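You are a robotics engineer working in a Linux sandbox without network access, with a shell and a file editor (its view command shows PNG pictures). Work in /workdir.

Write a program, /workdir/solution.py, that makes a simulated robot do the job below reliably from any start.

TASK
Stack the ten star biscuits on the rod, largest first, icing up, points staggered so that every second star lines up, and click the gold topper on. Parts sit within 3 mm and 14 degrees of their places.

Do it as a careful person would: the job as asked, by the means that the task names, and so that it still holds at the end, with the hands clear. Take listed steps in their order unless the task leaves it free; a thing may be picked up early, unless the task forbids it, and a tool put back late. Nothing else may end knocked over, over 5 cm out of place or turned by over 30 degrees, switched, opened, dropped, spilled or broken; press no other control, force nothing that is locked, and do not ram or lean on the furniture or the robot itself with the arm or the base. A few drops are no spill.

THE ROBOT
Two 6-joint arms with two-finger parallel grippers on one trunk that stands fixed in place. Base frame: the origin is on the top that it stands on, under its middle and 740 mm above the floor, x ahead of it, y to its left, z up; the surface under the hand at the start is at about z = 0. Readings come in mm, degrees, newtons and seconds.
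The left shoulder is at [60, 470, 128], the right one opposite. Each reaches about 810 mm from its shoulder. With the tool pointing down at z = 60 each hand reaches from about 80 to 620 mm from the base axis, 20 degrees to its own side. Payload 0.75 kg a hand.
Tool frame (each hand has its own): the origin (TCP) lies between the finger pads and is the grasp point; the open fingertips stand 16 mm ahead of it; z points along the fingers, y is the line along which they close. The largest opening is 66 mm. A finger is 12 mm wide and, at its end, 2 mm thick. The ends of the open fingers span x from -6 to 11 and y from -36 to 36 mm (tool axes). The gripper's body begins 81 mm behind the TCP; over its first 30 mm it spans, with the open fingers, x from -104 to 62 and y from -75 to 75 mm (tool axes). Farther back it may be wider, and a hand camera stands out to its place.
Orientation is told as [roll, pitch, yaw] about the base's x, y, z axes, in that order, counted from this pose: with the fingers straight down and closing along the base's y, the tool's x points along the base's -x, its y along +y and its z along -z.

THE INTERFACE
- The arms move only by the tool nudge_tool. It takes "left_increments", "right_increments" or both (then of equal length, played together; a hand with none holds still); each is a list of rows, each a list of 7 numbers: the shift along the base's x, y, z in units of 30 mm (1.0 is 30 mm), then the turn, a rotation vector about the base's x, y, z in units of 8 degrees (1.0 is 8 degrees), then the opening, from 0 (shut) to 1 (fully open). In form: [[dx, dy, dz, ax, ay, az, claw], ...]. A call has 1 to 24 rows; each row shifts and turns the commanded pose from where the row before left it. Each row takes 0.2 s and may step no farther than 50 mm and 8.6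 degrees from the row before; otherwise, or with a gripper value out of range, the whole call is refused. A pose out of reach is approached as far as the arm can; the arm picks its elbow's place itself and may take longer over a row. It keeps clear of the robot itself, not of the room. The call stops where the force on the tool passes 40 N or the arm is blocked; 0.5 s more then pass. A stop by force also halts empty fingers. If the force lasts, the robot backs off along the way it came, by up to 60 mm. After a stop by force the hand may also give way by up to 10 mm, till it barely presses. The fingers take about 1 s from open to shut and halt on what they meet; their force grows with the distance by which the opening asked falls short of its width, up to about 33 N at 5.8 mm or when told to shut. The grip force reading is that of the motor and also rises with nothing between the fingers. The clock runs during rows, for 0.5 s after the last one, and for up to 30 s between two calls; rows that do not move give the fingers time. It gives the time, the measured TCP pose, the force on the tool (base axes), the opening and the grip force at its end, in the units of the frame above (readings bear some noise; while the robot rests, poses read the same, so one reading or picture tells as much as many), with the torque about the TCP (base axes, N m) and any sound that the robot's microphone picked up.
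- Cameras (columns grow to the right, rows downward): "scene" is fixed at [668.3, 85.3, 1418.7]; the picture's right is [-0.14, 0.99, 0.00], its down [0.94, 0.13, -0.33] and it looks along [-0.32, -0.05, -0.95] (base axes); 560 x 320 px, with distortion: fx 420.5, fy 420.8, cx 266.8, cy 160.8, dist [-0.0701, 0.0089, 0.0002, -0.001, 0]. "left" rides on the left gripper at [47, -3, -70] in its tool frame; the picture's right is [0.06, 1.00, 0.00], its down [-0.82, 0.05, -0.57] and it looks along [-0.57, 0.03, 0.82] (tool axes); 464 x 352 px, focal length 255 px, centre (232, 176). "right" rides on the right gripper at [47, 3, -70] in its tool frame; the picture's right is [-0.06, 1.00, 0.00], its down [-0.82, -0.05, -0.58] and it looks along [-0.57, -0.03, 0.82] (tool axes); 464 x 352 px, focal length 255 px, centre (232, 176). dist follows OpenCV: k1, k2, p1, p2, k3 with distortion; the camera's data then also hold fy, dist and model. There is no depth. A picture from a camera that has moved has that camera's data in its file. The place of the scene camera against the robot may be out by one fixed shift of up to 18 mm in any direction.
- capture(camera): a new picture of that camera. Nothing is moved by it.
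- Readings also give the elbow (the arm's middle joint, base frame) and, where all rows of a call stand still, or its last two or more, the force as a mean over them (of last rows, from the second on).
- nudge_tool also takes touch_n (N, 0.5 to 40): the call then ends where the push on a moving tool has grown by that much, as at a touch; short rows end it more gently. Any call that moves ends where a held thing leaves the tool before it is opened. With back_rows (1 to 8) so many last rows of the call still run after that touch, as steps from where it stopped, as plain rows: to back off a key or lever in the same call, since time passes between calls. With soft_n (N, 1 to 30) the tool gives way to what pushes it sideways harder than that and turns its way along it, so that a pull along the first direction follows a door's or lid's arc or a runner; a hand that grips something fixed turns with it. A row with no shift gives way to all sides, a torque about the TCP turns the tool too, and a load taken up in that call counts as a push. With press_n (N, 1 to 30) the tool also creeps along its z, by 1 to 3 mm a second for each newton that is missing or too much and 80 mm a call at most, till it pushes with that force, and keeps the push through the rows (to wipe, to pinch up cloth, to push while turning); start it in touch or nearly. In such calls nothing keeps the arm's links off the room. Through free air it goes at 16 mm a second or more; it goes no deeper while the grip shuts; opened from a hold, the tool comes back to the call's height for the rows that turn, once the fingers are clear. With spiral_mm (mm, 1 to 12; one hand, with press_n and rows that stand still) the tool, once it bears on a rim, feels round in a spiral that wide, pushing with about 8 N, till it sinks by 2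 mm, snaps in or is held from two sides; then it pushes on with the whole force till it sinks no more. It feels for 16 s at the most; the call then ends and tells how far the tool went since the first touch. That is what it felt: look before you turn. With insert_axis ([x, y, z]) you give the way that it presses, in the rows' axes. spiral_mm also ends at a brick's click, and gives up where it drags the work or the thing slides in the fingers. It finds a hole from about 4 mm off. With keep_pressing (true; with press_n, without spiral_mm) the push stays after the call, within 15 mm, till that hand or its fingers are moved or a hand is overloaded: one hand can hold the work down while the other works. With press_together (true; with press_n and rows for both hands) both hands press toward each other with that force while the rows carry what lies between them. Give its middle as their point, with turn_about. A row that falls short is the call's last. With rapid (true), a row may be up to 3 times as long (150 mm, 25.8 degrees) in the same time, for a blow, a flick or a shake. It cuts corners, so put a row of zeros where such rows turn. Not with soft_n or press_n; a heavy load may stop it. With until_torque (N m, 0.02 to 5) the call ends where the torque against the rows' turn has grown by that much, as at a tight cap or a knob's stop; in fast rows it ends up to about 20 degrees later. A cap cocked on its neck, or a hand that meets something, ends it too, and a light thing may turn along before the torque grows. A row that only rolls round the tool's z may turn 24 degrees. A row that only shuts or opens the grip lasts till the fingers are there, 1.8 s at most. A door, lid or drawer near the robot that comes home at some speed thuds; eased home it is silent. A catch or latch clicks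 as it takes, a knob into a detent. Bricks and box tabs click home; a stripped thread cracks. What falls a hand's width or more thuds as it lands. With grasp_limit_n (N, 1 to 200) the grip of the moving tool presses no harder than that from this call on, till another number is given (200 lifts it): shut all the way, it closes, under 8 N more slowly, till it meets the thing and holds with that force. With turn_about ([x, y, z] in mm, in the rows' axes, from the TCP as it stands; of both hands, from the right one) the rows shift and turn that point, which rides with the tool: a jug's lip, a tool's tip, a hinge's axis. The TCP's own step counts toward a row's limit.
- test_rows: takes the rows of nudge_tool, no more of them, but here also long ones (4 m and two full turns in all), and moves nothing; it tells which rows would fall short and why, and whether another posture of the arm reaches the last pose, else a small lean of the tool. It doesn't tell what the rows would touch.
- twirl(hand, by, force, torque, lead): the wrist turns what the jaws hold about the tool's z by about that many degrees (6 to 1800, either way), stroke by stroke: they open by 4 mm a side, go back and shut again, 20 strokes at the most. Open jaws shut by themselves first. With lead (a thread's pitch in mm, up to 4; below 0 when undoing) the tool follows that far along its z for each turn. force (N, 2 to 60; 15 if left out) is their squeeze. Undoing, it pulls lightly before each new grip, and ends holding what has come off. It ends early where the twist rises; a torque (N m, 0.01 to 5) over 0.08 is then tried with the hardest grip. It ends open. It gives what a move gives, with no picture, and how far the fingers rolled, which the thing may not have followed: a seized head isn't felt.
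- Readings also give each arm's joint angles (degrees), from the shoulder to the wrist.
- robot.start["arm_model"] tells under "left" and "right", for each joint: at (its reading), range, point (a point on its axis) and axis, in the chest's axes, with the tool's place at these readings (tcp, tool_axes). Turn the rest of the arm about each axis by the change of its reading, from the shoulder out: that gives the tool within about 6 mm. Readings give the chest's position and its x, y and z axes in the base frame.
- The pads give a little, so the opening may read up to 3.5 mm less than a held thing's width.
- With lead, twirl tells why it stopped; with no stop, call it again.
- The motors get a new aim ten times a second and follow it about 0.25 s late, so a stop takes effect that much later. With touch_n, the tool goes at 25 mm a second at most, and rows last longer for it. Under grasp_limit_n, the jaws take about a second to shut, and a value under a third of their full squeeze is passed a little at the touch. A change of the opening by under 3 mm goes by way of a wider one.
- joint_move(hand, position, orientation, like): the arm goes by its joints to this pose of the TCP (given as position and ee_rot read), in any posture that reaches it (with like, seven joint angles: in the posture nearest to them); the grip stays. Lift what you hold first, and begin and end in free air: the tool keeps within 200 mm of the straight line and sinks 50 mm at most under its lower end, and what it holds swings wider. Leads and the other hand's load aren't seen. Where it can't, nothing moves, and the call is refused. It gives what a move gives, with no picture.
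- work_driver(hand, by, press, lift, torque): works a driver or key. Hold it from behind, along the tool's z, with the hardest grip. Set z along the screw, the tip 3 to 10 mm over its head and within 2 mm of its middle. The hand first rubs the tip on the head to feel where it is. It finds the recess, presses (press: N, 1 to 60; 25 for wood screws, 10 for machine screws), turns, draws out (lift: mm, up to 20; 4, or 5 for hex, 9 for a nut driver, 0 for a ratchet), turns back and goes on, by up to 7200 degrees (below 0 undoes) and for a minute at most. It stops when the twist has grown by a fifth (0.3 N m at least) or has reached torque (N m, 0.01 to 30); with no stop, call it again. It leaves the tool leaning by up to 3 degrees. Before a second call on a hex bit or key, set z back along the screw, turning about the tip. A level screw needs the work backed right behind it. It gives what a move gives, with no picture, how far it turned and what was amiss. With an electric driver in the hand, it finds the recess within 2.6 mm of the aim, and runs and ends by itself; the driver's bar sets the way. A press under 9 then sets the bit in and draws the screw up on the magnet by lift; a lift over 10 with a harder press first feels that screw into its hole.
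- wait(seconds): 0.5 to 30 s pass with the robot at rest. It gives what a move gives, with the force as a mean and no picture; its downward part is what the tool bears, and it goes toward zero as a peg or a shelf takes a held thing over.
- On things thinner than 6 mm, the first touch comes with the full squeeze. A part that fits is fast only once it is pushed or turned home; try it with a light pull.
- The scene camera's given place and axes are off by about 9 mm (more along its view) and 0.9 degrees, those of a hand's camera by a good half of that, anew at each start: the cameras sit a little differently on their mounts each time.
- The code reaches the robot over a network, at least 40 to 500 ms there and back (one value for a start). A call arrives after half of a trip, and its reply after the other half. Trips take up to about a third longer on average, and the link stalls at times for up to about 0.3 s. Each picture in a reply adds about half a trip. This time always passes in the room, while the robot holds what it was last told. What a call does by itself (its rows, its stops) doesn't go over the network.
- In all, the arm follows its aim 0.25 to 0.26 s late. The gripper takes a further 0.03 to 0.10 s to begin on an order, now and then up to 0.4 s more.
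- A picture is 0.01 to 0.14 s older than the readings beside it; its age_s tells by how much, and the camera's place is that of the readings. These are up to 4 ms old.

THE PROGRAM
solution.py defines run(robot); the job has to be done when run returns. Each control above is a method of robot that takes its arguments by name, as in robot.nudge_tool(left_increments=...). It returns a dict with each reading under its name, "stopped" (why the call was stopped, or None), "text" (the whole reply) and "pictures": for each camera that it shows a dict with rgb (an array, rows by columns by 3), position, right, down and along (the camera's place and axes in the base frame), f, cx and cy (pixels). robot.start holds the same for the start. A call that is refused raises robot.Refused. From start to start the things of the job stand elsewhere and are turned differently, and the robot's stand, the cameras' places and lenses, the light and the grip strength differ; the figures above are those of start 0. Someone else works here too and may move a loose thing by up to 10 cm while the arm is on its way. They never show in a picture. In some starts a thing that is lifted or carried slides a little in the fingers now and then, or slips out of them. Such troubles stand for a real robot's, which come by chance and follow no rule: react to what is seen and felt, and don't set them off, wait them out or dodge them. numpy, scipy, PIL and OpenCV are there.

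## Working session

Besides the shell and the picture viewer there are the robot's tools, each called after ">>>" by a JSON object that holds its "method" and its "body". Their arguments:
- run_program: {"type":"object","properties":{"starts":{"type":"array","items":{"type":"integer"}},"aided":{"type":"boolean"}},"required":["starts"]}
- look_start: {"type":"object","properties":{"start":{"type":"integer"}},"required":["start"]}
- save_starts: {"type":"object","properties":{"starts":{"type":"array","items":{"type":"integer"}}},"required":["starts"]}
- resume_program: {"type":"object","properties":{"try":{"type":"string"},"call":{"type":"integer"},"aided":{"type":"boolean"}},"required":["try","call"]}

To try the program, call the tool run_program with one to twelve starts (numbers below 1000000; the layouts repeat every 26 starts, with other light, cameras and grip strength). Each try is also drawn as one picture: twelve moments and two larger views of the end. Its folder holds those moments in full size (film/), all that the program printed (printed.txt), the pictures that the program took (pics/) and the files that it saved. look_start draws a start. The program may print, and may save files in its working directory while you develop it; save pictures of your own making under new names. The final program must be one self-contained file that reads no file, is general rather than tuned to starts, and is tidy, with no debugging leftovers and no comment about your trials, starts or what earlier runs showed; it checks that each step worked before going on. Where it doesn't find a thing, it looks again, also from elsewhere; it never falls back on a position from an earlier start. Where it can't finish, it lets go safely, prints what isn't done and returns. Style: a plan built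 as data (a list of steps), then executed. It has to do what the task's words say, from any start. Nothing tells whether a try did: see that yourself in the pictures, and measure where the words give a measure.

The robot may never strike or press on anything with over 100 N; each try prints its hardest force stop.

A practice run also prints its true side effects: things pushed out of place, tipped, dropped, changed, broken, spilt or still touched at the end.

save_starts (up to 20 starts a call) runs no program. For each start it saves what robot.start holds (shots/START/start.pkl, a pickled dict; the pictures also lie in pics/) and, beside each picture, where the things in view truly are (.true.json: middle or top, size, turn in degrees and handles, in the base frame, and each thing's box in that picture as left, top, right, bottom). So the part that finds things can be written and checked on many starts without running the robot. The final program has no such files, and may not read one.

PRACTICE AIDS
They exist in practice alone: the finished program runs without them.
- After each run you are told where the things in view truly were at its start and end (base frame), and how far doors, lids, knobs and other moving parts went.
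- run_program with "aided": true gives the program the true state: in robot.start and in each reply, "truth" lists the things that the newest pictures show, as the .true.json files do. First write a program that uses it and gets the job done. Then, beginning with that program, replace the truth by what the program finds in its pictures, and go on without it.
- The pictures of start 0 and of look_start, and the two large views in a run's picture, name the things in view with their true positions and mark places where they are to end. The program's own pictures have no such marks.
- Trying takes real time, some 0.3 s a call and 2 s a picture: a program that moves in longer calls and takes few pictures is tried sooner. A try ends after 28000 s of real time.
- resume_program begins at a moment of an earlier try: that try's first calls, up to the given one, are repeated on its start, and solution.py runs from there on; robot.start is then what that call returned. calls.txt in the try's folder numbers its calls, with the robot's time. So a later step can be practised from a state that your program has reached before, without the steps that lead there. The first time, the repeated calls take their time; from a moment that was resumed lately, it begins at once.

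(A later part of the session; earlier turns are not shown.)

```bash
cd /workdir && cat src/e_parts.py
```

```text
# ---------------------------------------------------------------- finding the parts

BLUR = 0.1    # pixels by which an outline is found too far in


def ring(radius, height, count=16):
    angles = np.arange(count) * 2 * np.pi / count
    return np.c_[radius * np.cos(angles), radius * np.sin(angles), np.full(count, float(height))]


def topper_pieces(tip=18.3, notch=9.6, middle=27.5, thick=9.8, radius=9.0):
    """The topper as convex pieces; its frame sits under the socket, with x along the plate."""
    pieces = [np.vstack([ring(radius, 0), ring(radius, 12), ring(thick / 2, 16)])]
    for angle in range(90, 450, 72):
        kite = [(0, 0), (notch, angle - 36), (tip, angle), (notch, angle + 36)]
        pieces.append(np.array([[reach * direction(turn)[0], side, middle + reach * direction(turn)[1]]
                                for reach, turn in kite for side in (-thick / 2, thick / 2)]))
    return pieces


class Solid:
    """A part made of convex pieces and known by its silhouette."""

    pieces = ()
    upturned = False

    def errors(self, view, pixels, frame):
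        """Pixel distances from the outline, with the part at a frame relative to the camera, and which of them to trust."""
        distances = [outside(pixels, view.project(carry(frame, piece), np.eye(4))) for piece in self.pieces]
        return np.min(distances, 0) + BLUR, np.ones(len(pixels), bool)

    def expected(self, view, frame):
        """Pixels at which the outline should show."""
        hulls = [hull_of(view.project(carry(frame, piece), np.eye(4))) for piece in self.pieces]
        pixels = np.vstack([hull + (np.roll(hull, -1, 0) - hull) * share for hull in hulls for share in (0.2, 0.5, 0.8)])
        return pixels[self.errors(view, pixels, frame)[0] > BLUR - 0.01]


class Star(Solid):
    """Biscuit number k, counted from the largest: its shape, its grasp and its looks.

    It is known by its icing, unless it lies upturned; its frame is then under the icing.
    """

    period = 72              # its symmetry
    pivot = (0, 0, THICK)    # the point round which a fit turns it
    play = 2.5               # how far it may seem to turn in the fingers without having met anything

    def __init__(self, k):
        self.k, self.name, self.notch = k, f"star {k + 1}", ICING_NOTCH[k]
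        self.seat = BASE_TOP + THICK * k
        self.span = 2 * NOTCH_RADIUS[k] * np.sin(0.4 * np.pi) + 5.3    # between the two notches that are gripped
        self.tight = self.span > OPENING - 3    # the fingers go in with their corners first and wedge
        self.lean = 27 if self.tight else 30 if k < 5 else 20    # of the hand that holds it best
        self.leans = (self.lean,) if self.tight else (-12, 0, 12, 18, 24, 30, 36, 42)
        self.opening = min(OPENING, self.span + 13)
        kite = [(NOTCH_RADIUS[k], 180), (NOTCH_RADIUS[k], -36), (TIP_RADIUS[k], -2), (TIP_RADIUS[k], 2),
                (NOTCH_RADIUS[k], 36)]
        self.pieces = [np.array([reach * direction(angle + turn) + [0, 0, height]
                                 for reach, turn in kite for height in (0, THICK)]) for angle in range(0, 360, 72)]
        self.corners = np.vstack(self.pieces)
        self.balls = np.c_[np.vstack([ring(radius, THICK / 2, 5) for radius in np.arange(TIP_RADIUS[k] - 5, 0, -9)]),
                           np.full(5 * len(np.arange(TIP_RADIUS[k] - 5, 0, -9)), 7.0)]

    def fingers_at(self, behind, height, lean):
        """The tool's pose in the star's frame, by where the fingertips' back corners lie to two notches."""
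        turn = hand_turn(0, lean)
        return pose([-NOTCH_RADIUS[self.k] * np.cos(0.4 * np.pi) - behind, 0, height] - turn @ TIP_BACK, turn)

    def grasp(self, lean, height=1.8):
        if self.tight:
            return self.fingers_at(8.3, 5.0, lean)
        length, _, rise = hand_turn(0, lean) @ (TIP_FRONT - TIP_BACK)
        return self.fingers_at(length - min(2.4, (self.opening - self.span) / 3), height - min(0, rise), lean)

    def gate(self, lean):
        """The pose at which the fingertips just enter the notches."""
        return self.fingers_at(2.8, THICK - 1, 38) if self.tight else self.grasp(lean, THICK - 1)

    def exits(self):
        """Further poses that letting go needs."""
        return [self.fingers_at(6.0, 6.5, 48)] if self.tight else []

    def slips(self, held, _):
        """Where to seek the star in the hand: guesses, their spread, how many to try and the share that will do."""
        yield [held @ pose(shift) for shift in grid((3, 0, 3), 1.5)], [3, 1.5, 3, 2, 6, 2], 1, 0.8
        yield [held @ about(self.pivot, [0, pitch, 0], shift + [0, 0, 4]) for pitch in range(-30, 31, 6)
               for shift in grid((8, 0, 14), 2)], [4, 2, 4, 4, 9, 3], 4, 0.7

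    def outlines(self, view):
        return view.dough() if self.upturned else view.icing()

    def errors(self, view, pixels, frame):
        if self.upturned:
            return super().errors(view, pixels, frame)
        camera = np.linalg.inv(frame)
        probes = np.vstack([pixels, pixels + [0.02, 0], pixels + [0, 0.02]])
        top, foot = (view.cast(probes, height, camera)[0] for height in (THICK, THICK - ICING_THICK))
        error, across, down = np.minimum(icing_error(top, self.notch), icing_error(foot, self.notch)).reshape(3, -1)
        errors = 0.02 * error / (np.hypot(across - error, down - error) + 1e-9)
        return errors + BLUR, on_straight_edges(top[:len(pixels)], self.notch)

    def expected(self, view, frame):
        if self.upturned:
            return super().expected(view, frame)
        root = self.notch * direction(36)
        flank = root + np.outer(np.linspace(0.1, 1.0, 6) * self.notch, direction(-np.degrees(FLANK)))
        points = np.vstack([flank * [1, side, 0] @ spin([0, 0, turn]).T + [0, 0, THICK]
                            for side in (-1, 1) for turn in range(0, 360, 72)])
        return view.project(carry(frame, points), np.eye(4))


class Topper(Solid):
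    """The gold topper: its shape, its grasp and its looks."""

    name, period, play = "the topper", 180, 6.0
    seat, pivot = BASE_TOP + THICK * STARS, (0, 0, 23)
    span, tight = 9.8, False
    lean, leans = 8, (-12, 0, 8, 16, 24, 36)
    pieces = topper_pieces()
    corners = np.vstack(pieces)
    balls = np.array([[0, 0, 8, 11], [0, 0, 28, 19]])

    @property
    def opening(self):
        return 60.0 if self.upturned else 40.0

    @staticmethod
    def grasp(lean):
        """The tool's pose in the topper's frame: the fingertips on the plate's faces, over the socket."""
        turn = hand_turn(0, lean)
        return pose([0, 0, 23] - turn @ (TIP_FRONT + TIP_BACK) / 2, turn)

    def gate(self, lean):
        return shifted(self.grasp(lean), [0, 0, 20])

    @staticmethod
    def exits():
        return []

    def slips(self, held, from_aside):
        """As for a star.  How the topper has swung in the fingers only shows from aside."""
        guesses = [held @ about(self.pivot, [0, pitch, 0], shift) for shift in grid((4.5, 0, 9), 1.5)
                   for pitch in (range(-18, 19, 6) if from_aside else [0])]
        turn = 6 if self.upturned else 0.3
        yield guesses, [3, 0.1, 3, 0.2, 8, 0.2] if from_aside else [3, 3, 3, turn, turn, turn], 2, 0.5
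        if self.upturned:
            yield [held @ about(self.pivot, turn, shift) for turn in grid((15, 15, 15), 15)
                   for shift in grid((4, 4, 4), 4)], [4, 4, 4, 10, 10, 10], 4, 0.5

    @staticmethod
    def outlines(view):
        return view.gold()


def locate(shape, views, guesses, spread, tries=1):
    """Fits a part's pose to pictures, from the best guesses; `spread` tells how far it may differ, in its own axes.

    Returns the pose and the share of the outline in sight that bears it out.
    """
    inverses = [np.linalg.inv(view.camera) for view in views]
    outlines = [np.vstack([[-999, -999]] + [outline for outline, _ in shape.outlines(view)]) for view in views]
    trees = [cKDTree(outline) for outline in outlines]

    def misses(frame):
        gaps = [np.zeros(0)]
        for view, inverse, tree in zip(views, inverses, trees):
            pixels = shape.expected(view, inverse @ frame)
            gaps.append(tree.query(pixels[view.shows(pixels)])[0])
        gaps = np.concatenate(gaps)
        return np.r_[gaps, np.full(max(0, 18 - len(gaps)), 99)]

    def refine(guess):
        def placed(values):
            return guess @ about(shape.pivot, values[3:], values[:3])

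        def errors(values, chosen):
            frame = placed(values)
            return [shape.errors(view, pixels, inverse @ frame) for view, inverse, pixels in zip(views, inverses, chosen)]

        near = [outline[outside(outline, view.project(carry(guess, shape.corners))) < 10]
                for view, outline in zip(views, outlines)]
        values = np.zeros(6)
        for reach in (12, 5, 2, 1):
            chosen = [outline[(np.abs(error) < reach) & (sure | (reach > 2))]
                      for outline, (error, sure) in zip(near, errors(values, near))]
            chosen = [pixels[::1 + len(pixels) // 300] for pixels in chosen]
            values = solve(lambda v: (np.concatenate([error for error, _ in errors(v, chosen)]) / (0.4 * reach), v / spread),
                           values, (1.0,), 4)
        return placed(values), (misses(placed(values)) < 1.2).mean()

    best = sorted(guesses, key=lambda frame: np.minimum(misses(frame), 10).mean())[:tries]
    return max(map(refine, best), key=lambda fit: fit[1])


def find_topper(views):
    """The pose of the topper, wherever and however it lies, or None."""
    blobs = [(view, area.mean(0)[None]) for view in views for _, area in view.gold()]
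    spots = np.array([[view.cast(pixel, height)[0][0] for view, pixel in blobs] for height in range(6, 190, 3)])
    if len(blobs) < 3:
        return None
    agreement = np.exp(-(np.linalg.norm(spots[:, None] - spots[:, :, None], axis=3) / 10) ** 2)
    for _ in range(3):
        level, first = np.unravel_index(agreement.sum(2).argmax(), spots.shape[:2])
        members = np.flatnonzero(agreement[level, first] > 0.1)
        if len(members) < 3:
            break
        middle, agreement[:, members] = np.median(spots[level, members], axis=0), 0
        seeing = sorted({blobs[member][0] for member in members}, key=lambda view: np.linalg.norm(view.camera[:3, 3] - middle))
        upright = [flat_pose(*middle[:2] + shift, 0, yaw) for yaw in range(0, 180, 15) for shift in grid((3, 3), 3)]
        frame, share = locate(Topper(), seeing[:4], upright, [5, 5, 1, 0.3, 0.3, 20])
        if share < 0.6:
            turns = Rotation.random(500, np.random.default_rng(len(views))).as_matrix()
            anyhow = [pose(middle, turn) @ pose([0, 0, -21]) for turn in turns]
            frame, share = locate(Topper(), seeing[:4], anyhow, [5, 5, 5, 20, 20, 20], 6)
        if share >= 0.6 and in_reach(middle):
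            return frame
    return None


def find_level(star, view, height):
    """The pose of a star that lies level at some height, or None."""
    spots = [view.cast(area, height + THICK)[0].mean(0) for _, area in view.icing()]
    guesses = [flat_pose(*(spot[:2] + shift), height, yaw) for spot in spots if in_reach(spot)
               for shift in grid((8, 8), 4) for yaw in range(0, 72, 8)]
    frame, share = locate(star, [view], guesses, [5, 5, 2, 0.3, 0.3, 8], 3) if guesses else (None, 0)
    return frame if share > 0.65 else None


def find_turn(star, view, frame):
    """The frame of a mostly hidden star, turned about its hole until its icing lies on the picture's, or None."""
    pixels = np.argwhere(~view.hidden)[:, ::-1] + 0.5
    drum = np.vstack([ring(TIP_RADIUS[star.k], height) for height in (0, THICK)])
    pixels = pixels[outside(pixels, view.project(carry(frame, drum))) < 0]
    iced, best = sample(view.iced * 1.0, pixels), (0.3, None)
    for guess in (turned(frame, angle) for angle in range(0, 72, 2)):
        camera = np.linalg.inv(guess) @ view.camera
        biscuit = Solid.errors(star, view, pixels, np.linalg.inv(camera))[0] < 0
        icing = biscuit & (icing_error(view.cast(pixels, THICK, camera)[0], star.notch) < 0)
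        contrast = np.subtract(*(iced[area].sum() / (area.sum() + 1) for area in (icing, biscuit & ~icing)))
        if contrast > best[0]:
            best = (contrast, guess)
    return best[1]


def find_stray(star, views):
    """The pose of a star that may lie anyhow, from pictures in which all known things are hidden, or None.

    Random poses near unexplained patches of biscuit are bred until one fits all pictures.
    """
    cameras, random = [view.camera for view in views], np.random.default_rng(len(views))
    kinds = [np.pad(np.select([view.hidden, view.iced, view.baked], [0, 3, 2], 1), 1) for view in views]
    worth = np.array([[0, -1, 1, -0.5], [0, -1, -0.5, 1], [0, -1, 1, 1]])    # of each kind for dough, icing or either
    notch, least = NOTCH_RADIUS[star.k], 0.62 - 0.025 * star.k * (len(views) > 10)    # a small star fits less well
    inner = 0.9 * ICING_NOTCH[star.k] * np.array([direction(36), 1.35 * direction(17), 1.35 * direction(-17), [2, 0, 0]])
    outer = (1.1 * notch + 2) * np.array([direction(36), 1.35 * direction(17), 1.35 * direction(-17), [1.85, 0, 0]])
    points = np.array([[np.vstack(spots @ spin([[0, 0, turn] for turn in range(0, 360, 72)])) + [0, 0, side * THICK / 2]
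                        for side in (-1, 1)] for spots in (inner, outer)])

    def look_up(places):
        for view, camera, kind in zip(views, cameras, kinds):
            pixels = np.clip(view.project(places, camera) + 1, 0, np.subtract(kind.shape[::-1], 1)).astype(int)
            yield camera, kind[pixels[..., 1], pixels[..., 0]]

    def judge(middles, turns):
        """How well poses fit, and how many pictures' worth of each is in sight."""
        places = np.einsum("nij,abpj->nabpi", turns, points) + middles[:, None, None, None]
        score, seen = 0.15 * np.minimum(0, places[:, 0, ..., 2].min((1, 2))), 0
        for camera, kind in look_up(places):
            facing = ((camera[:3, 3] - middles) * turns[..., 2]).sum(1) > 0
            inside = worth[np.where(facing[:, None], [2, 1], [0, 2])[..., None], kind[:, 0]]
            score = score + inside.mean((1, 2)) - (kind[:, 1] > 1).all(1).mean(1)
            seen = seen + (kind[:, 0] > 0).mean((1, 2))
        return score, seen

    spots = grid((430, 620, 24), 8) + [300, 0, 30]
    votes = sum(worth[2, kind] for _, kind in look_up(spots))
    for _ in range(6):
        if votes.max() < 2:
            break
        near = np.linalg.norm(spots - spots[random.choice(np.flatnonzero(votes == votes.max()))], axis=1) < 3 * notch
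        middles = spots[random.choice(np.flatnonzero(near & (votes >= votes.max() - 1)), 6000)]
        turns, votes[near] = Rotation.random(6000, random).as_matrix(), 0
        for step in np.geomspace(14, 0.7, 12):
            fittest = np.argsort(-judge(middles, turns)[0])[np.arange(1000) % 40]
            noise = random.normal(size=(2, 1000, 3)) * step * (np.arange(1000) >= 40)[:, None]
            middles, turns = middles[fittest] + noise[0] * notch / 60, spin(noise[1]) @ turns[fittest]
        score, seen = judge(middles[:1], turns[:1])
        if score[0] > least * max(seen[0], 2.5):
            return pose(middles[0], turns[0]) @ pose([0, 0, -THICK / 2])
    return None


def in_reach(point):
    return -130 < point[0] < 740 and abs(point[1]) < 620


def find_rod(views):
    """The tip of the rod, where pictures show a thin, upright strip of wood over the bare stand, or None."""
    spots = grid((270, 330, 0), 3) + [290, 0, 0]
    votes = np.zeros(len(spots))
    for view in views:
        camera = view.camera
        warmth = np.where(view.hidden, np.nan, view.warmth)
        aside = np.cross(spots - camera[:3, 3], [0, 0, 1])
        aside *= 10 / np.linalg.norm(aside, axis=1)[:, None]
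        for height in np.linspace(BASE_TOP + 10, ROD_TOP - 10, 6):
            left, middle, right = (sample(warmth, view.project(spots + side * aside + [0, 0, height], camera))
                                   for side in (-1, 0, 1))
            votes += np.nan_to_num(np.clip(middle - np.maximum(left, right), -0.05, 0.12) * (middle > 0.12))
    tip = spots[votes.argmax()] + [0, 0, ROD_TOP]
    seeing = [view for view in views if view.shows(view.project([tip, tip - [0, 0, 60]])).all()]
    if len(seeing) < 2:
        return None
    tip, shares = fit_rod(seeing, tip, 90)
    return tip if (shares > 0.6).sum() >= 2 else None


def fit_rod(views, near, length):
    """Fits the rod's tip to the outline of its upper length; returns it and each picture's share that bears it out."""
    cameras = [view.camera for view in views]
    arc = np.radians(np.linspace(-50, 50, 9))[:, None]
    depths = np.outer(np.geomspace(2.5, length, 14), [0, 0, 1])

    def outline(tip, camera):
        away = direction(bearing(tip - camera[:3, 3]))
        aside = np.cross([0, 0, 1], away)
        rim = np.cos(arc) * away + np.sin(arc) * aside
        points = np.vstack([ROD_RADIUS * aside - depths, -ROD_RADIUS * aside - depths, 3.6 * rim - [0, 0, 0.7]])
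        upward = np.tile([0, 0, 1], (len(depths), 1))
        return tip + points, np.vstack([-upward, upward, np.cross([0, 0, 1], rim)])

    def outlines(values):
        """The values are x, y, the blur's shift of the edges and the tip's height as each picture has it."""
        return [outline(np.r_[values[:2], height], camera) for height, camera in zip(values[3:], cameras)]

    def errors(values):
        return np.array([edges.errors(points, camera)
                         for edges, (points, _), camera in zip(found, outlines(values), cameras)]) - values[2]

    prior, spread = np.r_[near[:2], 0, [ROD_TOP] * len(views)], np.r_[8, 8, 0.3, [1.5] * len(views)]
    shifts = grid((12, 12, 3), 1)
    rises = np.hstack([view.contrast(np.where(view.hidden, np.nan, -view.warmth), *model, shifts, 2, camera)
                       for view, model, camera in zip(views, outlines(prior), cameras)])
    x, y, z = shifts[(np.clip(rises / 0.06, -0.3, 1).mean(1) - 0.0007 * (shifts ** 2).sum(1)).argmax()]
    values = prior + np.r_[x, y, 0, [z] * len(views)]
    for reach in (4, 2):
        found = [view.edges(-view.warmth, *model, reach, camera)
                 for view, model, camera in zip(views, outlines(values), cameras)]
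        shown = np.array([view.shows(edges.pixels) for view, edges in zip(views, found)])
        used = shown & (np.array([edges.strength for edges in found]) > 0.015)
        values = solve(lambda v: (errors(v)[used] / 0.4, (v - prior) / spread), values, (reach, 1.5))
    good = used & (np.abs(errors(values)) < 1.3)
    return np.r_[values[:2], values[3:].mean()], good.sum(1) / np.maximum(shown.sum(1), 15)


def fit_stub(views, star):
    """Fits the rod's tip, where it sticks out of the last star, to its rim against the icing."""
    near, arc = star[:3, 3] + [0, 0, ROD_TOP - BASE_TOP - THICK * (STARS - 1)], np.linspace(-80, 80, 17)
    rims = [np.array([direction(bearing(near - view.camera[:3, 3]) + turn) for turn in arc]) for view in views]
    shift = np.zeros(3)
    for reach in (3, 1.5):
        found = []
        for view, rim in zip(views, rims):
            points = near + 3.6 * rim - [0, 0, 0.7]
            edges = view.edges(view.vivid, points + shift, np.cross([0, 0, 1], rim), reach, view.camera)
            behind = carry(np.linalg.inv(star), view.cast(edges.pixels, star[2, 3] + THICK)[0])
            found.append((edges, points, (edges.strength > 5) & (np.hypot(*behind.T[:2]) > ICING_HOLE + 0.8)))
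        shift[:2] = solve(lambda v: (np.concatenate([edges.errors(points + [*v, 0])[used] / 0.4
                                                     for edges, points, used in found]), v / 0.7), shift[:2], (reach, 1.5))
    return near + shift
```

```bash
cd /workdir && cat src/b_arm.py src/f_room.py; cat dev/topdrop.py dev/drive.py; cat solution.py; cat tmp/rec.py dev/lt.py
```

```text
# ---------------------------------------------------------------- the arms

class Trouble(Exception):
    """A step did not go as planned and has to be tried anew."""


class Arm:
    """Moves one arm in true coordinates, allowing for its joints' offsets and friction."""

    SLACK = np.array([0.13, 0.6, 0.4, 0.1, 0.2, 0.17])    # half of each unloaded joint's dead band
    SPREAD = np.repeat([0.6, 3.0, 1.0, 5.0, 7.0, 0.35], 3)    # of the calibration's values

    def __init__(self, robot, side):
        self.robot, self.side = robot, side
        start = robot.start
        self.chain = Chain(start["arm_model"][side], np.array(start["chest position"]))
        self.lens = camera_pose(start["pictures"][side])
        self.lens = np.linalg.inv(self.chain.tool) @ self.lens
        self.calibration = np.zeros(18)    # joint offsets and flex, the arm's shift, the camera's shift and turn
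        self.lag = np.zeros(6)             # where the command lies in each joint's dead band
        self.claw = 1.0
        self.part = self.held = None       # what the hand holds, and its pose in the tool's frame
        self.sounds = ""
        self.mate = None                   # the other arm
        self.read(start)

    def read(self, reply):
        """Takes the joint angles from a reply, sharpened by its finer tool position."""
        side = self.side
        angles = np.array(reply[side + "_joint angles"])[JOINTS]
        turn = Rotation.from_euler("xyz", reply[side + "_ee_rot"], degrees=True).as_matrix() @ HAND_DOWN
        error = difference(pose(reply[side + "_position"], turn), self.chain.forward(angles))
        weights = np.r_[[8.0] * 3, [20.0] * 3]
        slopes = np.vstack([self.chain.jacobian(angles) * weights[:, None], 20 * np.eye(6)])
        self.angles = angles + np.linalg.lstsq(slopes, np.r_[error * weights, np.zeros(6)], rcond=None)[0]
        self.width = reply[side + "_gripper_width"]
        self.force = np.array(reply[side + "_wrist_force"])
        self.sounds += reply.get("heard", "")
        self.reply = reply

    def creep(self, reply):
        """Notes how far the arm has crept toward its command while at rest."""
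        command = self.angles + self.lag
        self.read(reply)
        self.lag = command - self.angles

    def bend(self, angles, calibration=None):
        """How far the joints truly are from their readings."""
        values = self.calibration if calibration is None else calibration
        return values[:6] + self.chain.load(angles) * [0, values[6], values[7], values[8], values[8], 0]

    def tool(self, angles=None, calibration=None):
        angles = self.angles if angles is None else angles
        values = self.calibration if calibration is None else calibration
        return shifted(self.chain.forward(angles + self.bend(angles, values)), values[9:12])

    def mount(self, calibration=None):
        return nudged(self.lens, (self.calibration if calibration is None else calibration)[12:])

    def posture(self, goal):
        """The readings at which the tool truly has this pose, or None."""
        angles = self.chain.inverse(shifted(goal, -self.calibration[9:12]))
        return None if angles is None else angles - self.bend(angles - self.bend(angles))

    def near_posture(self, goal):
        angles = self.chain.refine(shifted(goal, -self.calibration[9:12]), self.angles + self.bend(self.angles))
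        return angles - self.bend(angles - self.bend(angles))

    def look(self):
        return View(self, self.robot.capture(camera=self.side)["pictures"][self.side], self.angles)

    def send(self, rows, **options):
        """Plays rows and returns why they were stopped, or None."""
        for first in range(0, len(rows), 24):
            self.read(self.robot.nudge_tool(**{self.side + "_increments": rows[first:first + 24]}, **options))
            self.mate.creep(self.reply)
            if self.reply["stopped"]:
                return self.reply["stopped"]
        return None

    def follow(self, postures, **options):
        """Runs through joint postures, one a row, leading each joint by its dead band."""
        before, lag = self.angles, self.lag
        aims = [before + lag]
        slack = self.SLACK + [0, 1.4, 0, 0, 0, 0] * np.abs(self.chain.load(postures[-1]))
        for earlier, angles in zip([before] + postures[:-1], postures):
            step = angles - earlier
            lead = np.sign(step) * np.clip(np.sign(step) * lag, slack, slack + 0.45)
            share = np.minimum(1, np.abs(step) / 0.02)
            lag = share * lead + (1 - share) * 0.7 * lag
            aims.append(angles + lag)
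        frames = self.chain.forward(np.array(aims))
        rows = []
        for earlier, frame in zip(frames, frames[1:]):
            step = difference(frame, earlier)
            parts = int(max(np.linalg.norm(step[:3]) / 48, np.linalg.norm(step[3:]) / 8.4)) + 1
            rows += [[*(step[:3] / 30 / parts), *(step[3:] / 8 / parts), self.claw]] * parts
        stopped = self.send(rows, **options)
        if stopped:
            self.lag = np.zeros(6)
            raise Trouble(f"the {self.side} arm was stopped: {stopped}")
        left = aims[-1] - self.angles
        edge = np.clip(left, -slack, slack)
        moved = np.abs(self.angles - before)
        self.lag = np.where(moved > 0.1, left - np.clip(left - edge, -0.3, 0.3), left)
        self.lag = np.where(moved > 3, np.clip(lag, -slack, slack), self.lag)

    def travel(self, *postures):
        """Goes through postures along straight lines in joint space, easing in and out."""
        corners = np.array([self.angles, *postures])
        lengths = []
        for earlier, later in zip(corners, corners[1:]):
            frames = self.chain.forward(np.linspace(earlier, later, 6))
            steps = np.array([difference(b, a) for a, b in zip(frames, frames[1:])])
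            lengths.append(max(np.linalg.norm(steps[:, :3], axis=1).sum() / 36,
                               np.linalg.norm(steps[:, 3:], axis=1).sum() / 7.5, 1e-3))
        path = []
        for earlier, later, length in zip(corners, corners[1:], lengths):
            count = int(length) + 3
            pace = np.minimum(1, np.minimum(np.arange(count) + 1, count - np.arange(count)) / 2.5)
            path += [earlier + (later - earlier) * share for share in np.cumsum(pace) / pace.sum()]
        self.follow(path)

    def glide(self, goal, pace=8.0, **options):
        """Moves the tool along a straight line, `pace` mm a row."""
        start = self.tool()
        step = difference(goal, start)
        count = int(max(np.linalg.norm(step[:3]) / pace, np.linalg.norm(step[3:]) / 4)) + 2
        self.follow([self.near_posture(nudged(start, step * share))
                     for share in np.arange(1, count + 1) / count], **options)

    def miss(self, goal, point):
        """The shift and turn that would bring a point of the tool to where the goal puts it."""
        tool = self.tool()
        return np.r_[carry(goal, point) - carry(tool, point), difference(goal, tool)[3:]]

    def slopes(self, point):
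        """How a point of the tool shifts and turns for each degree of each joint."""
        slopes = self.chain.jacobian(self.angles)
        slopes[:3] += np.radians(np.cross(slopes[3:].T, self.tool()[:3, :3] @ point)).T
        return slopes

    def fall(self, point):
        """How a point of the tool shifts and turns for each mm that the shoulder alone lowers it."""
        way = self.slopes(point)[:, 1]
        return way / -way[2]

    def give(self):
        """By how many mm the shoulder yields for each newton that pushes the tool up."""
        return np.linalg.norm(self.tool()[:2, 3] - self.chain.shoulder[:2]) ** 2 / 4.5e5

    def plunge(self, goal, point, depth):
        """Lowers a point by the shoulder alone, the steadiest move; returns how far below its goal it gets."""
        drop = depth - self.miss(goal, point)[2]
        if drop > 0.3:
            change = np.array([0, drop / -self.slopes(point)[2, 1], 0, 0, 0, 0])
            self.follow([self.angles + change * share for share in np.linspace(0, 1, 3 + int(drop / 2))[1:]])
        return self.miss(goal, point)[2]

    def centre(self, goal, point, within, tries=12):
        """Corrects with the waist and wrist until a plunge would take a point through its goal."""
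        for attempt in range(tries):
            error = self.miss(goal, point)
            error += self.fall(point) * error[2]
            if np.hypot(*error[:2]) < within * (1 + attempt / tries):
                return
            slopes = self.slopes(point)
            slopes += np.outer(self.fall(point), slopes[2])
            weights = np.array([3, 3, 0, 0.5, 0.5, 0.5])
            effort = np.diag([2.0, 1e3, 1e3, 1.0, 1.0, 1.5])
            change = np.linalg.lstsq(np.vstack([slopes * weights[:, None], effort]),
                                     np.r_[error * weights, np.zeros(6)], rcond=None)[0]
            change[np.abs(change) < 0.035] = 0
            self.follow([self.angles + change * share for share in (0.5, 1.0, 1.0)])

    def poise(self, goal, point, gap):
        """Glides to where a plunge of `gap` would bring a point of the tool to its goal."""
        self.glide(self.tool(self.near_posture(goal) + [0, gap / self.slopes(point)[2, 1], 0, 0, 0, 0]))

    def grip(self, width, **options):
        """Sets the fingers' opening; 0 squeezes."""
        self.claw = float(np.clip(width / OPENING, 0, 1))
        self.send([[0, 0, 0, 0, 0, 0, self.claw]] * 2, **options)


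# ---------------------------------------------------------------- keeping clear

def slab(outline, half_width):
    return np.array([[x, side * half_width, z] for x, z in outline for side in (-1, 1)], float)


def hand_pieces(width):
    """The hand as convex pieces in the tool's frame, the fingers first."""
    finger = np.array([[x, width / 2 + y, z] for xs, ys, z in (
        ((-1.3, 8.7), (0, 1.5), 17.2), ((-18, 19), (4, 23), -30), ((-36, 31), (4, 28), -82)) for x in xs for y in ys])
    return [finger, finger * [1, -1, 1],
            slab([(-40, -82), (31, -82), (-40, -114), (31, -114)], 75),
            slab([(30, -90), (50, -68), (63, -78), (55, -96), (30, -112)], 14),
            slab([(-98, -88), (-61, -105), (-122, -135), (-85, -153), (-30, -125), (-30, -150)], 33),
            slab([(-34, -112), (34, -112), (-34, -228), (34, -228)], 34)]


def column(x, y, heights, radius):
    return np.array([[x, y, height, radius] for height in heights], float)


def arm_balls(arm, angles):
    """An arm and its hand, in some posture, as balls."""
    hand = np.array([(0, side * (arm.width / 2 + 10), z, 22) for side in (-1, 1) for z in (0, -30, -60)]
                    + [(-5, y, -98, 42) for y in (-50, 0, 50)] + [(-92, 0, -120, 48), (48, 0, -88, 28), (0, 0, -150, 48)])
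    joints = arm.chain.pivots(angles)[1]
    links = np.vstack([np.linspace(joints[4], joints[2], 8), np.linspace(joints[2], joints[1], 8)])
    return np.r_[np.c_[carry(arm.tool(angles), hand[:, :3]), hand[:, 3]], np.c_[links, np.full(len(links), 45.0)]]


def polar_posture(arm, azimuth, radius, height, swivel, lean, tilt):
    sense = arm.chain.sense
    position = arm.chain.shoulder * [1, 1, 0] + radius * direction(sense * azimuth) + [0, 0, height]
    return arm.chain.inverse(pose(position, hand_turn(sense * (azimuth + swivel), lean) @ spin([sense * tilt, 0, 0])))


class Room:
    """Knows where things are, and moves the arms round them."""

    def __init__(self, arms):
        self.arms = arms
        self.loose = {}     # the pose of each part on the table
        self.stack = {}     # the pose of each part on the rod
        self.tip = None     # of the rod

    def obstacles(self, but=()):
        """Everything as balls (x, y, z, radius)."""
        balls = [column(0, 0, range(110, 600, 15), 20), column(0, 0, (5, 25), 52), column(0, 0, (55, 80), 38)]
        balls += [column(*arm.chain.shoulder[:2], (0,), 108) for arm in self.arms]
        if self.tip is not None:
            rim = ring(BASE_RADIUS - 11, 10, 40) + self.tip * [1, 1, 0]
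            balls += [np.c_[rim, np.full(len(rim), 12.0)],
                      column(*self.tip[:2], np.arange(ROD_TOP - 3, 15, -6), ROD_RADIUS + 0.5)]
        balls += [np.c_[carry(frame, part.balls[:, :3]), part.balls[:, 3]]
                  for part, frame in [*self.loose.items(), *self.stack.items()] if part not in but]
        return np.vstack(balls)

    def space(self, spots, but=()):
        """How far spots on the table lie from the nearest thing."""
        balls = self.obstacles(but)
        return (np.linalg.norm(spots[..., None, :2] - balls[:, :2], axis=-1) - balls[:, 3]).min(-1)

    def hide(self, view):
        """Marks the rod and all parts whose place is known as hidden in a picture."""
        view.hide([np.vstack([ring(ROD_RADIUS, 0), ring(ROD_RADIUS, BASE_TOP - ROD_TOP)])], pose(self.tip), 2)
        for part, frame in [*self.loose.items(), *self.stack.items()]:
            view.hide(part.pieces, frame, 2)

    def clearance(self, arm, postures, pieces, but=(), mate=None):
        """The least gap, at each posture, from a hand's pieces or its forearm to things, and to its mate in a posture."""
        postures = np.array(postures)
        balls = np.vstack([self.obstacles(but)] + ([] if mate is None else [arm_balls(arm.mate, mate)]))
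        tools = arm.tool(postures)
        local = np.linalg.inv(tools) @ np.c_[balls[:, :3], np.ones(len(balls))].T
        gaps = []
        for corners in pieces:
            planes = np.unique(ConvexHull(corners).equations.round(6), axis=0)
            gaps.append(((planes @ local).max(1) - balls[:, 3]).min(-1))
        joints = arm.chain.pivots(postures)[1]
        for share in np.linspace(0, 0.8, 9):
            spots = joints[:, 4] + share * (joints[:, 2] - joints[:, 4])
            gaps.append((np.linalg.norm(spots[:, None] - balls[:, :3], axis=2) - balls[:, 3]).min(-1) - 36)
        return np.min(gaps, axis=0)

    def go(self, arm, posture):
        """Takes an arm to a posture, straight if that is clear and else over the top or round about."""
        pieces = hand_pieces(max(arm.width, arm.claw * OPENING))
        if arm.part:
            pieces.append(carry(arm.held, arm.part.corners))

        def gaps(postures):
            tools = arm.tool(np.array(postures))
            lowest = (np.vstack(pieces) @ tools[:, 2, :3].T).min(0) + tools[:, 2, 3]
            return np.minimum(self.clearance(arm, postures, pieces, mate=arm.mate.angles), lowest)

        def above(angles, height, back=0, aside=0):
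            frame = arm.tool(angles)
            inward = -direction(bearing(frame[:3, 3] - arm.chain.shoulder))
            lift = np.cross(inward, [0, 0, aside]) + [0, 0, max(0, height - frame[2, 3])]
            options = (arm.posture(shifted(frame, lift + way * inward)) for way in range(back, back + 200, 25))
            return next((option for option in options if option is not None), angles)

        def routes():
            for aside, back, height in product((0, 60, -60), (0, 70, 140), (0, 100, 160, 215, 250, 290)):
                yield [arm.angles, above(arm.angles, min(height, 100) if aside else height),
                       above(arm.angles, height, back, aside), above(posture, height, back, aside),
                       above(posture, height), posture]
            for radius, azimuth, height in product((400, 260), (45, 20, 70), (160, 250)):
                yield [arm.angles, above(arm.angles, height), polar_posture(arm, azimuth, radius, 270, 0, 0, 0),
                       above(posture, height), posture]

        ends = gaps([arm.angles, posture])
        best = (-np.inf, None)
        for corners in routes():
            path = np.vstack([np.linspace(a, b, 2 + int(np.abs(b - a).max() / 1.5)) for a, b in zip(corners, corners[1:])])
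            tools = arm.tool(path)[:, :3, 3]
            wanted = np.minimum.reduce([np.full(len(path), 30.0)] + [
                gap - 1 + 0.15 * np.linalg.norm(tools - end, axis=1) for gap, end in zip(ends, tools[[0, -1]])])
            spare = gaps(path)
            if (spare - wanted).min() > best[0]:
                best = ((spare - wanted).min(), corners, spare.min())
            if best[0] > 0:
                break
        if best[0] < 0 and best[2] < min(3, ends.min() - 2):
            raise Trouble(f"the {arm.side} arm has no clear way")
        corners = best[1]
        arm.travel(*[later for earlier, later in zip(corners, corners[1:]) if np.abs(later - earlier).max() > 0.3]
                   or [posture])
"""rig: drops the topper again and again and has it stood up"""
import numpy as np
def plan(seed,count):
    def make(m):
        rng=np.random.default_rng(seed)
        def upright(job):
            if job.missing(job.topper): job.seek_topper()
            if job.topper.upturned:
                job.set_down(job.holder(job.topper)); job.topper.upturned=False; m.log('STOOD')
            job.holder(job.topper)
        def up(job):
            try: upright(job)
            except m.Trouble: raise
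            except Exception:
                import traceback; m.log('BUG',traceback.format_exc()); print('BUG'); raise
        m.Job.upright=up
        def drop(job):
            arm=job.holder(job.topper); n=8
            d=job.room.tip-arm.tool()[:3,3]; d=d[:2]/np.linalg.norm(d[:2])*rng.uniform(-40,40)+rng.normal(0,25,2); h=rng.choice([0,20,60,130])
            c=(arm.width+14)/66
            arm.send([[0,0,h/30/4,0,0,0,0]]*4+[[d[0]/30/n,d[1]/30/n,0,*rng.normal(0,0.2,3),0 if j<3 else c] for j in range(n)]+[[0]*6+[c]]*3); arm.claw=c; arm.lag[:]=0
            m.log('DROP',h); job.recover()
        return [('survey',),('upright',)]+[(drop,),('upright',)]*count
    return make
"""dev driver: logging + checkpoints around the real program"""
import os; os.environ.setdefault('OMP_NUM_THREADS','1')
import sys,pickle,functools,traceback,time,numpy as np
import wrap
np.set_printoptions(precision=2,suppress=True,linewidth=200)
QUIET=[0]
def instrument(m,robot,out):
    def log(*a): print(f'[{robot.n}]',*a,file=out); out.flush()
    def brief(F): return np.r_[F[:3,3],m.spin_of(F[:3,:3]@m.spin([0,0,-m.bearing(F[:3,0])]))[:2],m.bearing(F[:3,0])]
    def after(obj,name,fn):
        f=getattr(obj,name)
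        @functools.wraps(f)
        def g(*a,**k):
            r=f(*a,**k)
            try: fn(r,*a,**k)
            except Exception as e: log('logfail',name,repr(e))
            return r
        setattr(obj,name,g)
    def loc(r,shape,views,*a,**k):
        v=views[-1]; H=np.linalg.inv(next((x.tool() for x in m.JOB.arms if x.part is shape),v.tool))@r[0]; lev=m.hand_turn(0,24)
        log('  locate',shape.name,brief(r[0]).round(1),'%.2f'%r[1],'in hand',brief(m.pose((0,0,0),lev)@H).round(1),'w',v.width)
    after(m,'locate',loc)
    after(m,'fit_rod',lambda r,views,g,*a,**k:log('  rod',r[0],'share',r[1]))
    def err(arm,goal):
        T=arm.tool();p=arm.held[:3,3] if arm.part else m.TIP_FRONT;B=m.spin([0,0,-m.bearing(-goal[:3,0])])
        return np.r_[B@(m.carry(T,p)-m.carry(goal,p)),B@m.difference(T,goal)[3:]]
    after(m.Arm,'glide',lambda r,arm,goal,*a,**k:log(' glide z=%.1f'%goal[2,3],'err',err(arm,goal).round(1),'F',arm.force))
    def err2(arm,goal,p):
        B=m.spin([0,0,-m.bearing(-goal[:3,0])]); e=-arm.miss(goal,p); return np.r_[B@e[:3],B@e[3:]].round(1)
    after(m.Arm,'centre',lambda r,arm,goal,p,*a,**k:log(' centre','err',err2(arm,goal,p),'q',arm.angles.round(0)))
    after(m.Arm,'plunge',lambda r,arm,goal,p,d:log(' plunge %.1f'%d,'err',err2(arm,goal,p),'F',arm.force))
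    after(m.Arm,'grip',lambda r,arm,w,**k:log(' grip %.1f'%w,'->',arm.width,arm.reply[arm.side+'_grip_force']))
    def ch(r,job,part,*a,**k): r[1] and log('choose',part.name,r[1].side,brief(r[2]),'lean',r[3],'cost %.1f'%r[0])
    after(m.Job,'choose',ch)
    after(m.Job,'probe',lambda r,job,arm,g:log('PROBE',arm.part.name,arm.side,r))
    after(m.Job,'line_up',lambda r,job,arm:log('LINEUP',job.room.tip,job.misses[arm.part]))
    after(m.Job,'straighten',lambda r,job,arm,*a:log('STRAIGHTEN',m.lean_of(arm.held).round(1),a))
    after(m.Arm,'read',lambda r,arm,reply:reply.get('heard') and log('HEARD',reply['heard']))
    after(m.Job,'post_witness',lambda r,job,arm,yaw:log('LINEUP',job.room.tip,'witness',job.witness and (job.witness.tool()[:3,3].round(),brief(job.witness.tool())[5].round()),yaw))
    after(m,'find_stray',lambda r,star,views:log('  stray',star.name,len(views),None if r is None else (m.carry(r,[0,0,6]).round(),round(m.tilt_of(r)))))
    after(m.Job,'shove',lambda r,job,star,f:log('SHOVED',star.name,job.last_seen[star][:3,3].round()))
    after(m,'fit_stub',lambda r,views,g:log('  stub',r))
    fol=m.Arm.follow; rec=open('follow.pkl','wb')
    def follow(arm,postures,**k):
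        b,l=arm.angles.copy(),arm.lag.copy(); fol(arm,postures,**k)
        rows=robot.last.get(arm.side+'_increments'); pickle.dump(dict(n=robot.n,side=arm.side,before=b,lag=l,path=np.array(postures),after=arm.angles,lag2=arm.lag,F=arm.force,load=arm.chain.load(b),held=bool(arm.part)),rec); rec.flush()
    m.Arm.follow=follow
    for name in ('survey','stack','crown','withdraw','recover'):
        def w(f):
            def g(*a,**k):
                try: return f(*a,**k)
                except m.Trouble: raise
                except Exception: log('BUG',traceback.format_exc()); print('BUG'); raise
            return g
        setattr(m.Job,name,w(getattr(m.Job,name)))
    init=m.Trouble.__init__
    def ti(s,*a): init(s,*a); log('TROUBLE',*a); print(robot.n,str(a[0])[:40]) if QUIET[0]<6 else None; QUIET[0]+=1
    m.Trouble.__init__=ti
    return log
def drive(robot,plan=None,resume=None,patch=None):
    """resume=(run dir, step index)"""
    m=wrap.build(True); robot=wrap.Logged(robot); out=open('log.txt','w'); log=instrument(m,robot,out); m.log=log
    if patch: patch(m)
    first=0
    if resume:
        first=resume[1]; robot.n,job=pickle.load(open(f'/workdir/runs/{resume[0]}/ck{first}.pkl','rb')); job.robot=robot
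        for a in job.arms: a.robot=robot; pass
        for st in job.stars: st.__init__(st.k)
        job.arms[0].mate,job.arms[1].mate=job.arms[::-1]
        for key,val in dict(last_seen={},misses=m.Counter(),witness=None,searches=m.Counter(),vain=[]).items(): vars(job).setdefault(key,val)
    else: job=m.Job(robot)
    m.JOB=job
    for i,(step,*args) in list(enumerate(plan(m) if plan else [p[1:] for p in m.PLAN]))[first:]:
        pickle.dump((robot.n,job),open(f'ck{i}.pkl','wb')); log('=== step',i,step if isinstance(step,str) else '',args)
        try:
            if callable(step): step(job,*args)
            elif hasattr(job,'attempt'):
                t=job.attempt(step,*args)
                if t: print('gave up at',step,args,repr(t)); break
            else: getattr(job,step)(*args)
        except Exception as e:
            traceback.print_exc(file=out); print('failed at',step,args,repr(e)); break
    pickle.dump((robot.n,job),open(f'ck99.pkl','wb'))
    out.close()
import sys; sys.path.insert(0,'/workdir/dev'); import drive, topdrop
def run(robot):
    s=round(robot.start['left_position'][0]*10+robot.start['left_position'][1]*70)
    drive.drive(robot,plan=topdrop.plan(s,4))
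"""short story of the troubles of a run"""
import sys; sys.path.insert(0,'/workdir/dev')
from tr import *
for d in sorted(glob.glob(f'runs/{sys.argv[1]}*')):
    T=truths(d); print(d); k=0; last=None; cnt=0
    for l in open(d+'/log.txt'):
        if l[0]!='[': continue
        n=int(l[1:l.index(']')])
        if '=== step' in l: k=int(l.split('[')[-1][:-2]) if 'stack' in l else 'top'
        if any(w in l for w in ('TROUBLE','SHOVED','BUG','DROP')) or ('stray' in l and 'None' not in l):
            key=l.split(']',1)[1][:14]; cnt=cnt+1 if key==last else 0; last=key
            if cnt<2: print('   ',re.sub(' +',' ',l[:100].strip().replace('array','').replace('TROUBLE ','').replace('[ ','['))[:70],'|',*next((T[i][k][[0,1,2,4]].round().astype(int) for i in range(n,min(n+12,len(T))) if k in T[i]),''))
"""log with truth: lt.py RUN from to part"""
import sys; sys.path.insert(0,'/workdir/dev')
from tr import *
d=glob.glob(f'/workdir/runs/{sys.argv[1]}')[0]; a,b=int(sys.argv[2]),int(sys.argv[3]); k=sys.argv[4]; k=int(k) if k.isdigit() else k
T=truths(d); done=-1
first=int(re.match(r'\[(\d+)',open(d+'/log.txt').readline()).group(1))
for l in open(d+'/log.txt'):
    if l[0]!='[': continue
    n=int(l[1:l.index(']')])
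    if a<=n<=b:
        s=re.sub(r' +',' ',l.rstrip()).replace('[ ','[').replace(' ]',']').replace(' locate','').replace('the topper','T')[:125]
        if 'locate' in l and n!=done:
            done=n; s+=' || '+' '.join('%g'%round(x,1) for x in T[n-first].get(k,[]))+' | '+' '.join('%g'%x for x in T[n-first].get('rod',[]))
        print(s)
```

```bash
cd /workdir && timeout 300 python tmp/rec.py 059 | cut -c1-110; cat dev/tr.py | head -30
```

```text
runs/059_start133
    [62] DROP 130 | 415 -262 8 97
    [84] SHOVED the topper [409. -247. 7.] | 412 -228 8 97
    [84] the topper did not lie free | 412 -228 8 97
    [104] SHOVED the topper [412. -213. 7.] | 419 -191 8 97
    [104] the topper did not lie free | 419 -191 8 97
    [140] the topper is not where it was | 421 -156 8 97
    [185] DROP 60 | 469 -129 8 97
    [201] SHOVED the topper [444. -141. 14.] | 470 -130 8 97
    [201] the topper did not lie free | 470 -130 8 97
    [217] SHOVED the topper [444. -138. 13.] | 470 -131 8 97
    [217] the topper did not lie free | 470 -131 8 97
    [233] SHOVED the topper [444. -143. 12.] | 459 -137 8 97
    [233] the topper did not lie free | 459 -137 8 97
    [253] SHOVED the topper [435. -137. 6.] | 435 -115 8 97
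    [253] the topper did not lie free | 435 -115 8 97
    [273] SHOVED the topper [420. -138. 6.] | 441 -134 8 97
    [273] the topper did not lie free | 441 -134 8 97
    [293] SHOVED the topper [424. -157. 6.] | 436 -155 8 97
    [293] the topper did not lie free | 436 -155 8 97
    [313] SHOVED the topper [419. -148. 7.] | 416 -129 8 97
    [313] the topper did not lie free | 416 -129 8 97
    [333] SHOVED the topper [424. -133. 6.] | 451 -119 8 97
    [333] the topper did not lie free | 451 -119 8 97
    [353] SHOVED the topper [436. -143. 5.] | 424 -150 8 97
    [353] the topper did not lie free | 424 -150 8 97
    [373] SHOVED the topper [425. -143. 6.] | 453 -116 8 97
    [373] the topper did not lie free | 453 -116 8 97
    [393] SHOVED the topper [432. -136. 6.] | 441 -147 8 97
    [393] the topper did not lie free | 441 -147 8 97
    [413] SHOVED the topper [423. -144. 6.] | 418 -127 8 97
    [413] the topper did not lie free | 418 -127 8 97
    [447] the topper is not where it was | 452 -185 8 97
    [491] DROP 130 | 594 -311 8 97
    [507] SHOVED the topper [575. -308. 4.] | 580 -288 8 97
    [507] the topper did not lie free | 580 -288 8 97
    [525] SHOVED the topper [559. -285. 4.] | 551 -271 8 97
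    [525] the topper did not lie free | 551 -271 8 97
    [543] SHOVED the topper [531. -268. 4.] | 526 -252 8 97
    [543] the topper did not lie free | 526 -252 8 97
    [561] SHOVED the topper [506. -249. 4.] | 507 -233 8 97
    [561] the topper did not lie free | 507 -233 8 97
    [577] SHOVED the topper [488. -229. 4.] | 490 -213 8 97
    [577] the topper did not lie free | 490 -213 8 97
    [593] SHOVED the topper [470. -208. 5.] | 473 -193 8 97
    [593] the topper did not lie free | 473 -193 8 97
    [611] SHOVED the topper [452. -188. 6.] | 456 -173 8 97
    [611] the topper did not lie free | 456 -173 8 97
    [633] SHOVED the topper [435. -168. 7.] | 439 -152 8 97
    [633] the topper did not lie free | 439 -152 8 97
    [653] SHOVED the topper [421. -145. 6.] | 422 -125 8 97
    [653] the topper did not lie free | 422 -125 8 97
    [673] SHOVED the topper [430. -137. 6.] | 449 -137 8 97
    [673] the topper did not lie free | 449 -137 8 97
    [693] SHOVED the topper [424. -140. 6.] | 420 -127 8 97
    [693] the topper did not lie free | 420 -127 8 97
    [735] DROP 20 | 434 -10 8 97
    [758] SHOVED the topper [420. -5. 7.] | 414 10 8 97
    [758] the topper did not lie free | 414 10 8 97
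    [785] the topper is not in the hand as it was | 421 -4 8 97
    [811] SHOVED the topper [404. -2. 6.] | 398 12 8 97
    [811] the topper did not lie free | 398 12 8 97
runs/059_start134
    [62] DROP 60 | 173 -172 8 97
    [78] SHOVED the topper [182. -158. 15.] | 175 -170 8 97
    [78] the topper did not lie free | 175 -170 8 97
    [114] DROP 20 | 257 -106 23 0
    [150] DROP 130 | 262 -113 166 4
    [153] DROP 130 | 261 -111 170 4
runs/059_start135
    [61] DROP 0 | 183 -281 23 0
    [81] DROP 130 | 192 -282 23 0
    [111] DROP 20 | 159 -266 8 97
    [149] DROP 0 | 196 -273 8 97
    [162] the right arm was stopped: stopped in row 12 (right hand): the f | 196 -273 8 97
    [176] SHOVED the topper [192. -250. 19.] | 196 -273 8 97
    [176] the topper did not lie free | 196 -273 8 97
    [196] the topper is not in the hand as it was | 183 -223 8 97
runs/059_start136
    [61] DROP 130 | -65 151 8 97
    [84] the topper is not in the hand as it was | -63 149 8 97
    [114] the topper does not come up | -52 146 8 97
    [160] SHOVED the topper [-15. 133. 11.] | -20 124 8 97
    [160] the topper did not lie free | -20 124 8 97
    [196] DROP 130 | 146 140 8 97
    [210] SHOVED the topper [157. 129. 11.] | 174 115 8 97
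    [210] the topper did not lie free | 174 115 8 97
    [224] SHOVED the topper [167. 102. 7.] | 152 89 8 97
    [224] the topper did not lie free | 152 89 8 97
    [238] SHOVED the topper [155. 75. 10.] | 151 55 8 97
    [238] the topper did not lie free | 151 55 8 97
    [252] SHOVED the topper [149. 41. 9.] | 142 21 8 97
    [252] the topper did not lie free | 142 21 8 97
    [269] SHOVED the topper [146. 41. 7.] | 157 42 8 97
    [269] the topper did not lie free | 157 42 8 97
    [288] SHOVED the topper [148. 39. 6.] | 130 26 8 97
    [288] the topper did not lie free | 130 26 8 97
    [311] the topper is not in the hand as it was | 142 38 8 97
    [329] SHOVED the topper [146. 25. 7.] | 150 0 8 97
    [329] the topper did not lie free | 150 0 8 97
    [346] SHOVED the topper [157. -16. 7.] | 159 -27 8 97
    [346] the topper did not lie free | 159 -27 8 97
    [363] SHOVED the topper [170. -43. 7.] | 177 -56 8 97
    [363] the topper did not lie free | 177 -56 8 97
    [382] SHOVED the topper [195. -66. 7.] | 208 -70 8 97
    [382] the topper did not lie free | 208 -70 8 97
    [405] SHOVED the topper [228. -78. 6.] | 236 -77 8 97
    [405] the topper did not lie free | 236 -77 8 97
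    [424] SHOVED the topper [225. -78. 6.] | 214 -64 8 97
    [424] the topper did not lie free | 214 -64 8 97
    [448] SHOVED the topper [230. -81. 6.] | 239 -85 8 97
    [448] the topper did not lie free | 239 -85 8 97
runs/059_start137
    [62] DROP 130 | 218 344 8 97
    [99] DROP 0 | 255 318 8 97
    [116] SHOVED the topper [264. 222. 8.] | 242 254 8 97
    [116] the topper did not lie free | 242 254 8 97
    [143] the topper is not in the hand as it was | 231 248 8 97
    [216] DROP 0 | 201 190 8 97
    [247] the topper does not come up | 214 183 8 97
    [271] SHOVED the topper [210. 175. 11.] | 181 172 8 97
    [271] the topper did not lie free | 181 172 8 97
    [296] the topper is not in the hand as it was | 185 179 8 97
    [399] DROP 0 | 157 186 8 97
    [425] the topper is not in the hand as it was | 171 186 8 97
    [457] the topper is not where it was | 203 99 8 97
    [471] SHOVED the topper [185. 58. 7.] | 176 40 8 97
    [471] the topper did not lie free | 176 40 8 97
    [498] the topper is not in the hand as it was | 184 24 8 97
    [515] SHOVED the topper [202. 15. 6.] | 215 15 8 97
    [515] the topper did not lie free | 215 15 8 97
    [541] SHOVED the topper [234. 6. 6.] | 246 12 8 97
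    [541] the topper did not lie free | 246 12 8 97
    [563] SHOVED the topper [253. -11. 7.] | 261 -10 8 97
    [563] the topper did not lie free | 261 -10 8 97
    [586] SHOVED the topper [253. -3. 7.] | 241 7 8 97
    [586] the topper did not lie free | 241 7 8 97
    [610] SHOVED the topper [258. -6. 7.] | 272 -18 8 97
    [610] the topper did not lie free | 272 -18 8 97
    [633] SHOVED the topper [262. -8. 7.] | 258 9 8 97
    [633] the topper did not lie free | 258 9 8 97
    [655] SHOVED the topper [244. -0. 7.] | 223 -18 8 97
    [655] the topper did not lie free | 223 -18 8 97
    [688] the topper is not in the hand as it was | 217 -7 8 97
    [741] SHOVED the topper [227. -0. 7.] | 243 13 8 97
    [741] the topper did not lie free | 243 13 8 97
runs/059_start138
    [62] DROP 0 | 186 82 23 0
    [87] DROP 60 | 190 89 23 0
    [110] DROP 20 | 157 73 8 97
    [154] DROP 130 | 139 41 23 0
"""truth helpers for aided runs"""
import sys,re,glob,pickle,numpy as np
sys.path.insert(0,'/workdir/dev'); import wrap
nums=lambda s:np.array(list(map(float,re.findall(r'-?\d+\.?\d*',s))))
def truths(d):
    """per call: dict k->(hole x,y,z mid,yaw,tilt), 'rod', 'top'"""
    cache=d+'/truths.pkl'
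    try: return pickle.load(open(cache,'rb'))
    except FileNotFoundError: pass
    out=[]; f=open(d+'/replies.pkl','rb')
    while True:
        try: name,kw,r=pickle.load(f)
        except EOFError: break
        T={}
        tr=r.get('truth') or []
        if isinstance(tr,dict): tr=tr.get('things',[])
        for t in tr:
            n=t['name']; c=t['centre']
            if n=='iced star biscuit':
                k=int(round((116-max(t['size'][:2]))/8.35)); R=61-4.4*k; a=np.radians(t['yaw']+90)
                T[k]=np.array((c[0]-0.08*R*np.cos(a),c[1]-0.08*R*np.sin(a),c[2],t['yaw']+90,t.get('tilt',0)))
            elif 'stand' in n: T['rod']=np.array((*c,t['yaw'],t.get('tilt',0)))
            elif 'topper' in n: T['top']=np.array((*c,t['yaw'],t.get('tilt',0)))
        out.append(T)
    pickle.dump(out,open(cache,'wb')); return out
if __name__=='__main__':
  for run in sys.argv[1:]:
    for d in sorted(glob.glob(f'/workdir/runs/{run}*')):
        T=truths(d); print(d[14:]); seq=[]; rod=None; last=None
        for l in open(d+'/log.txt'):
```

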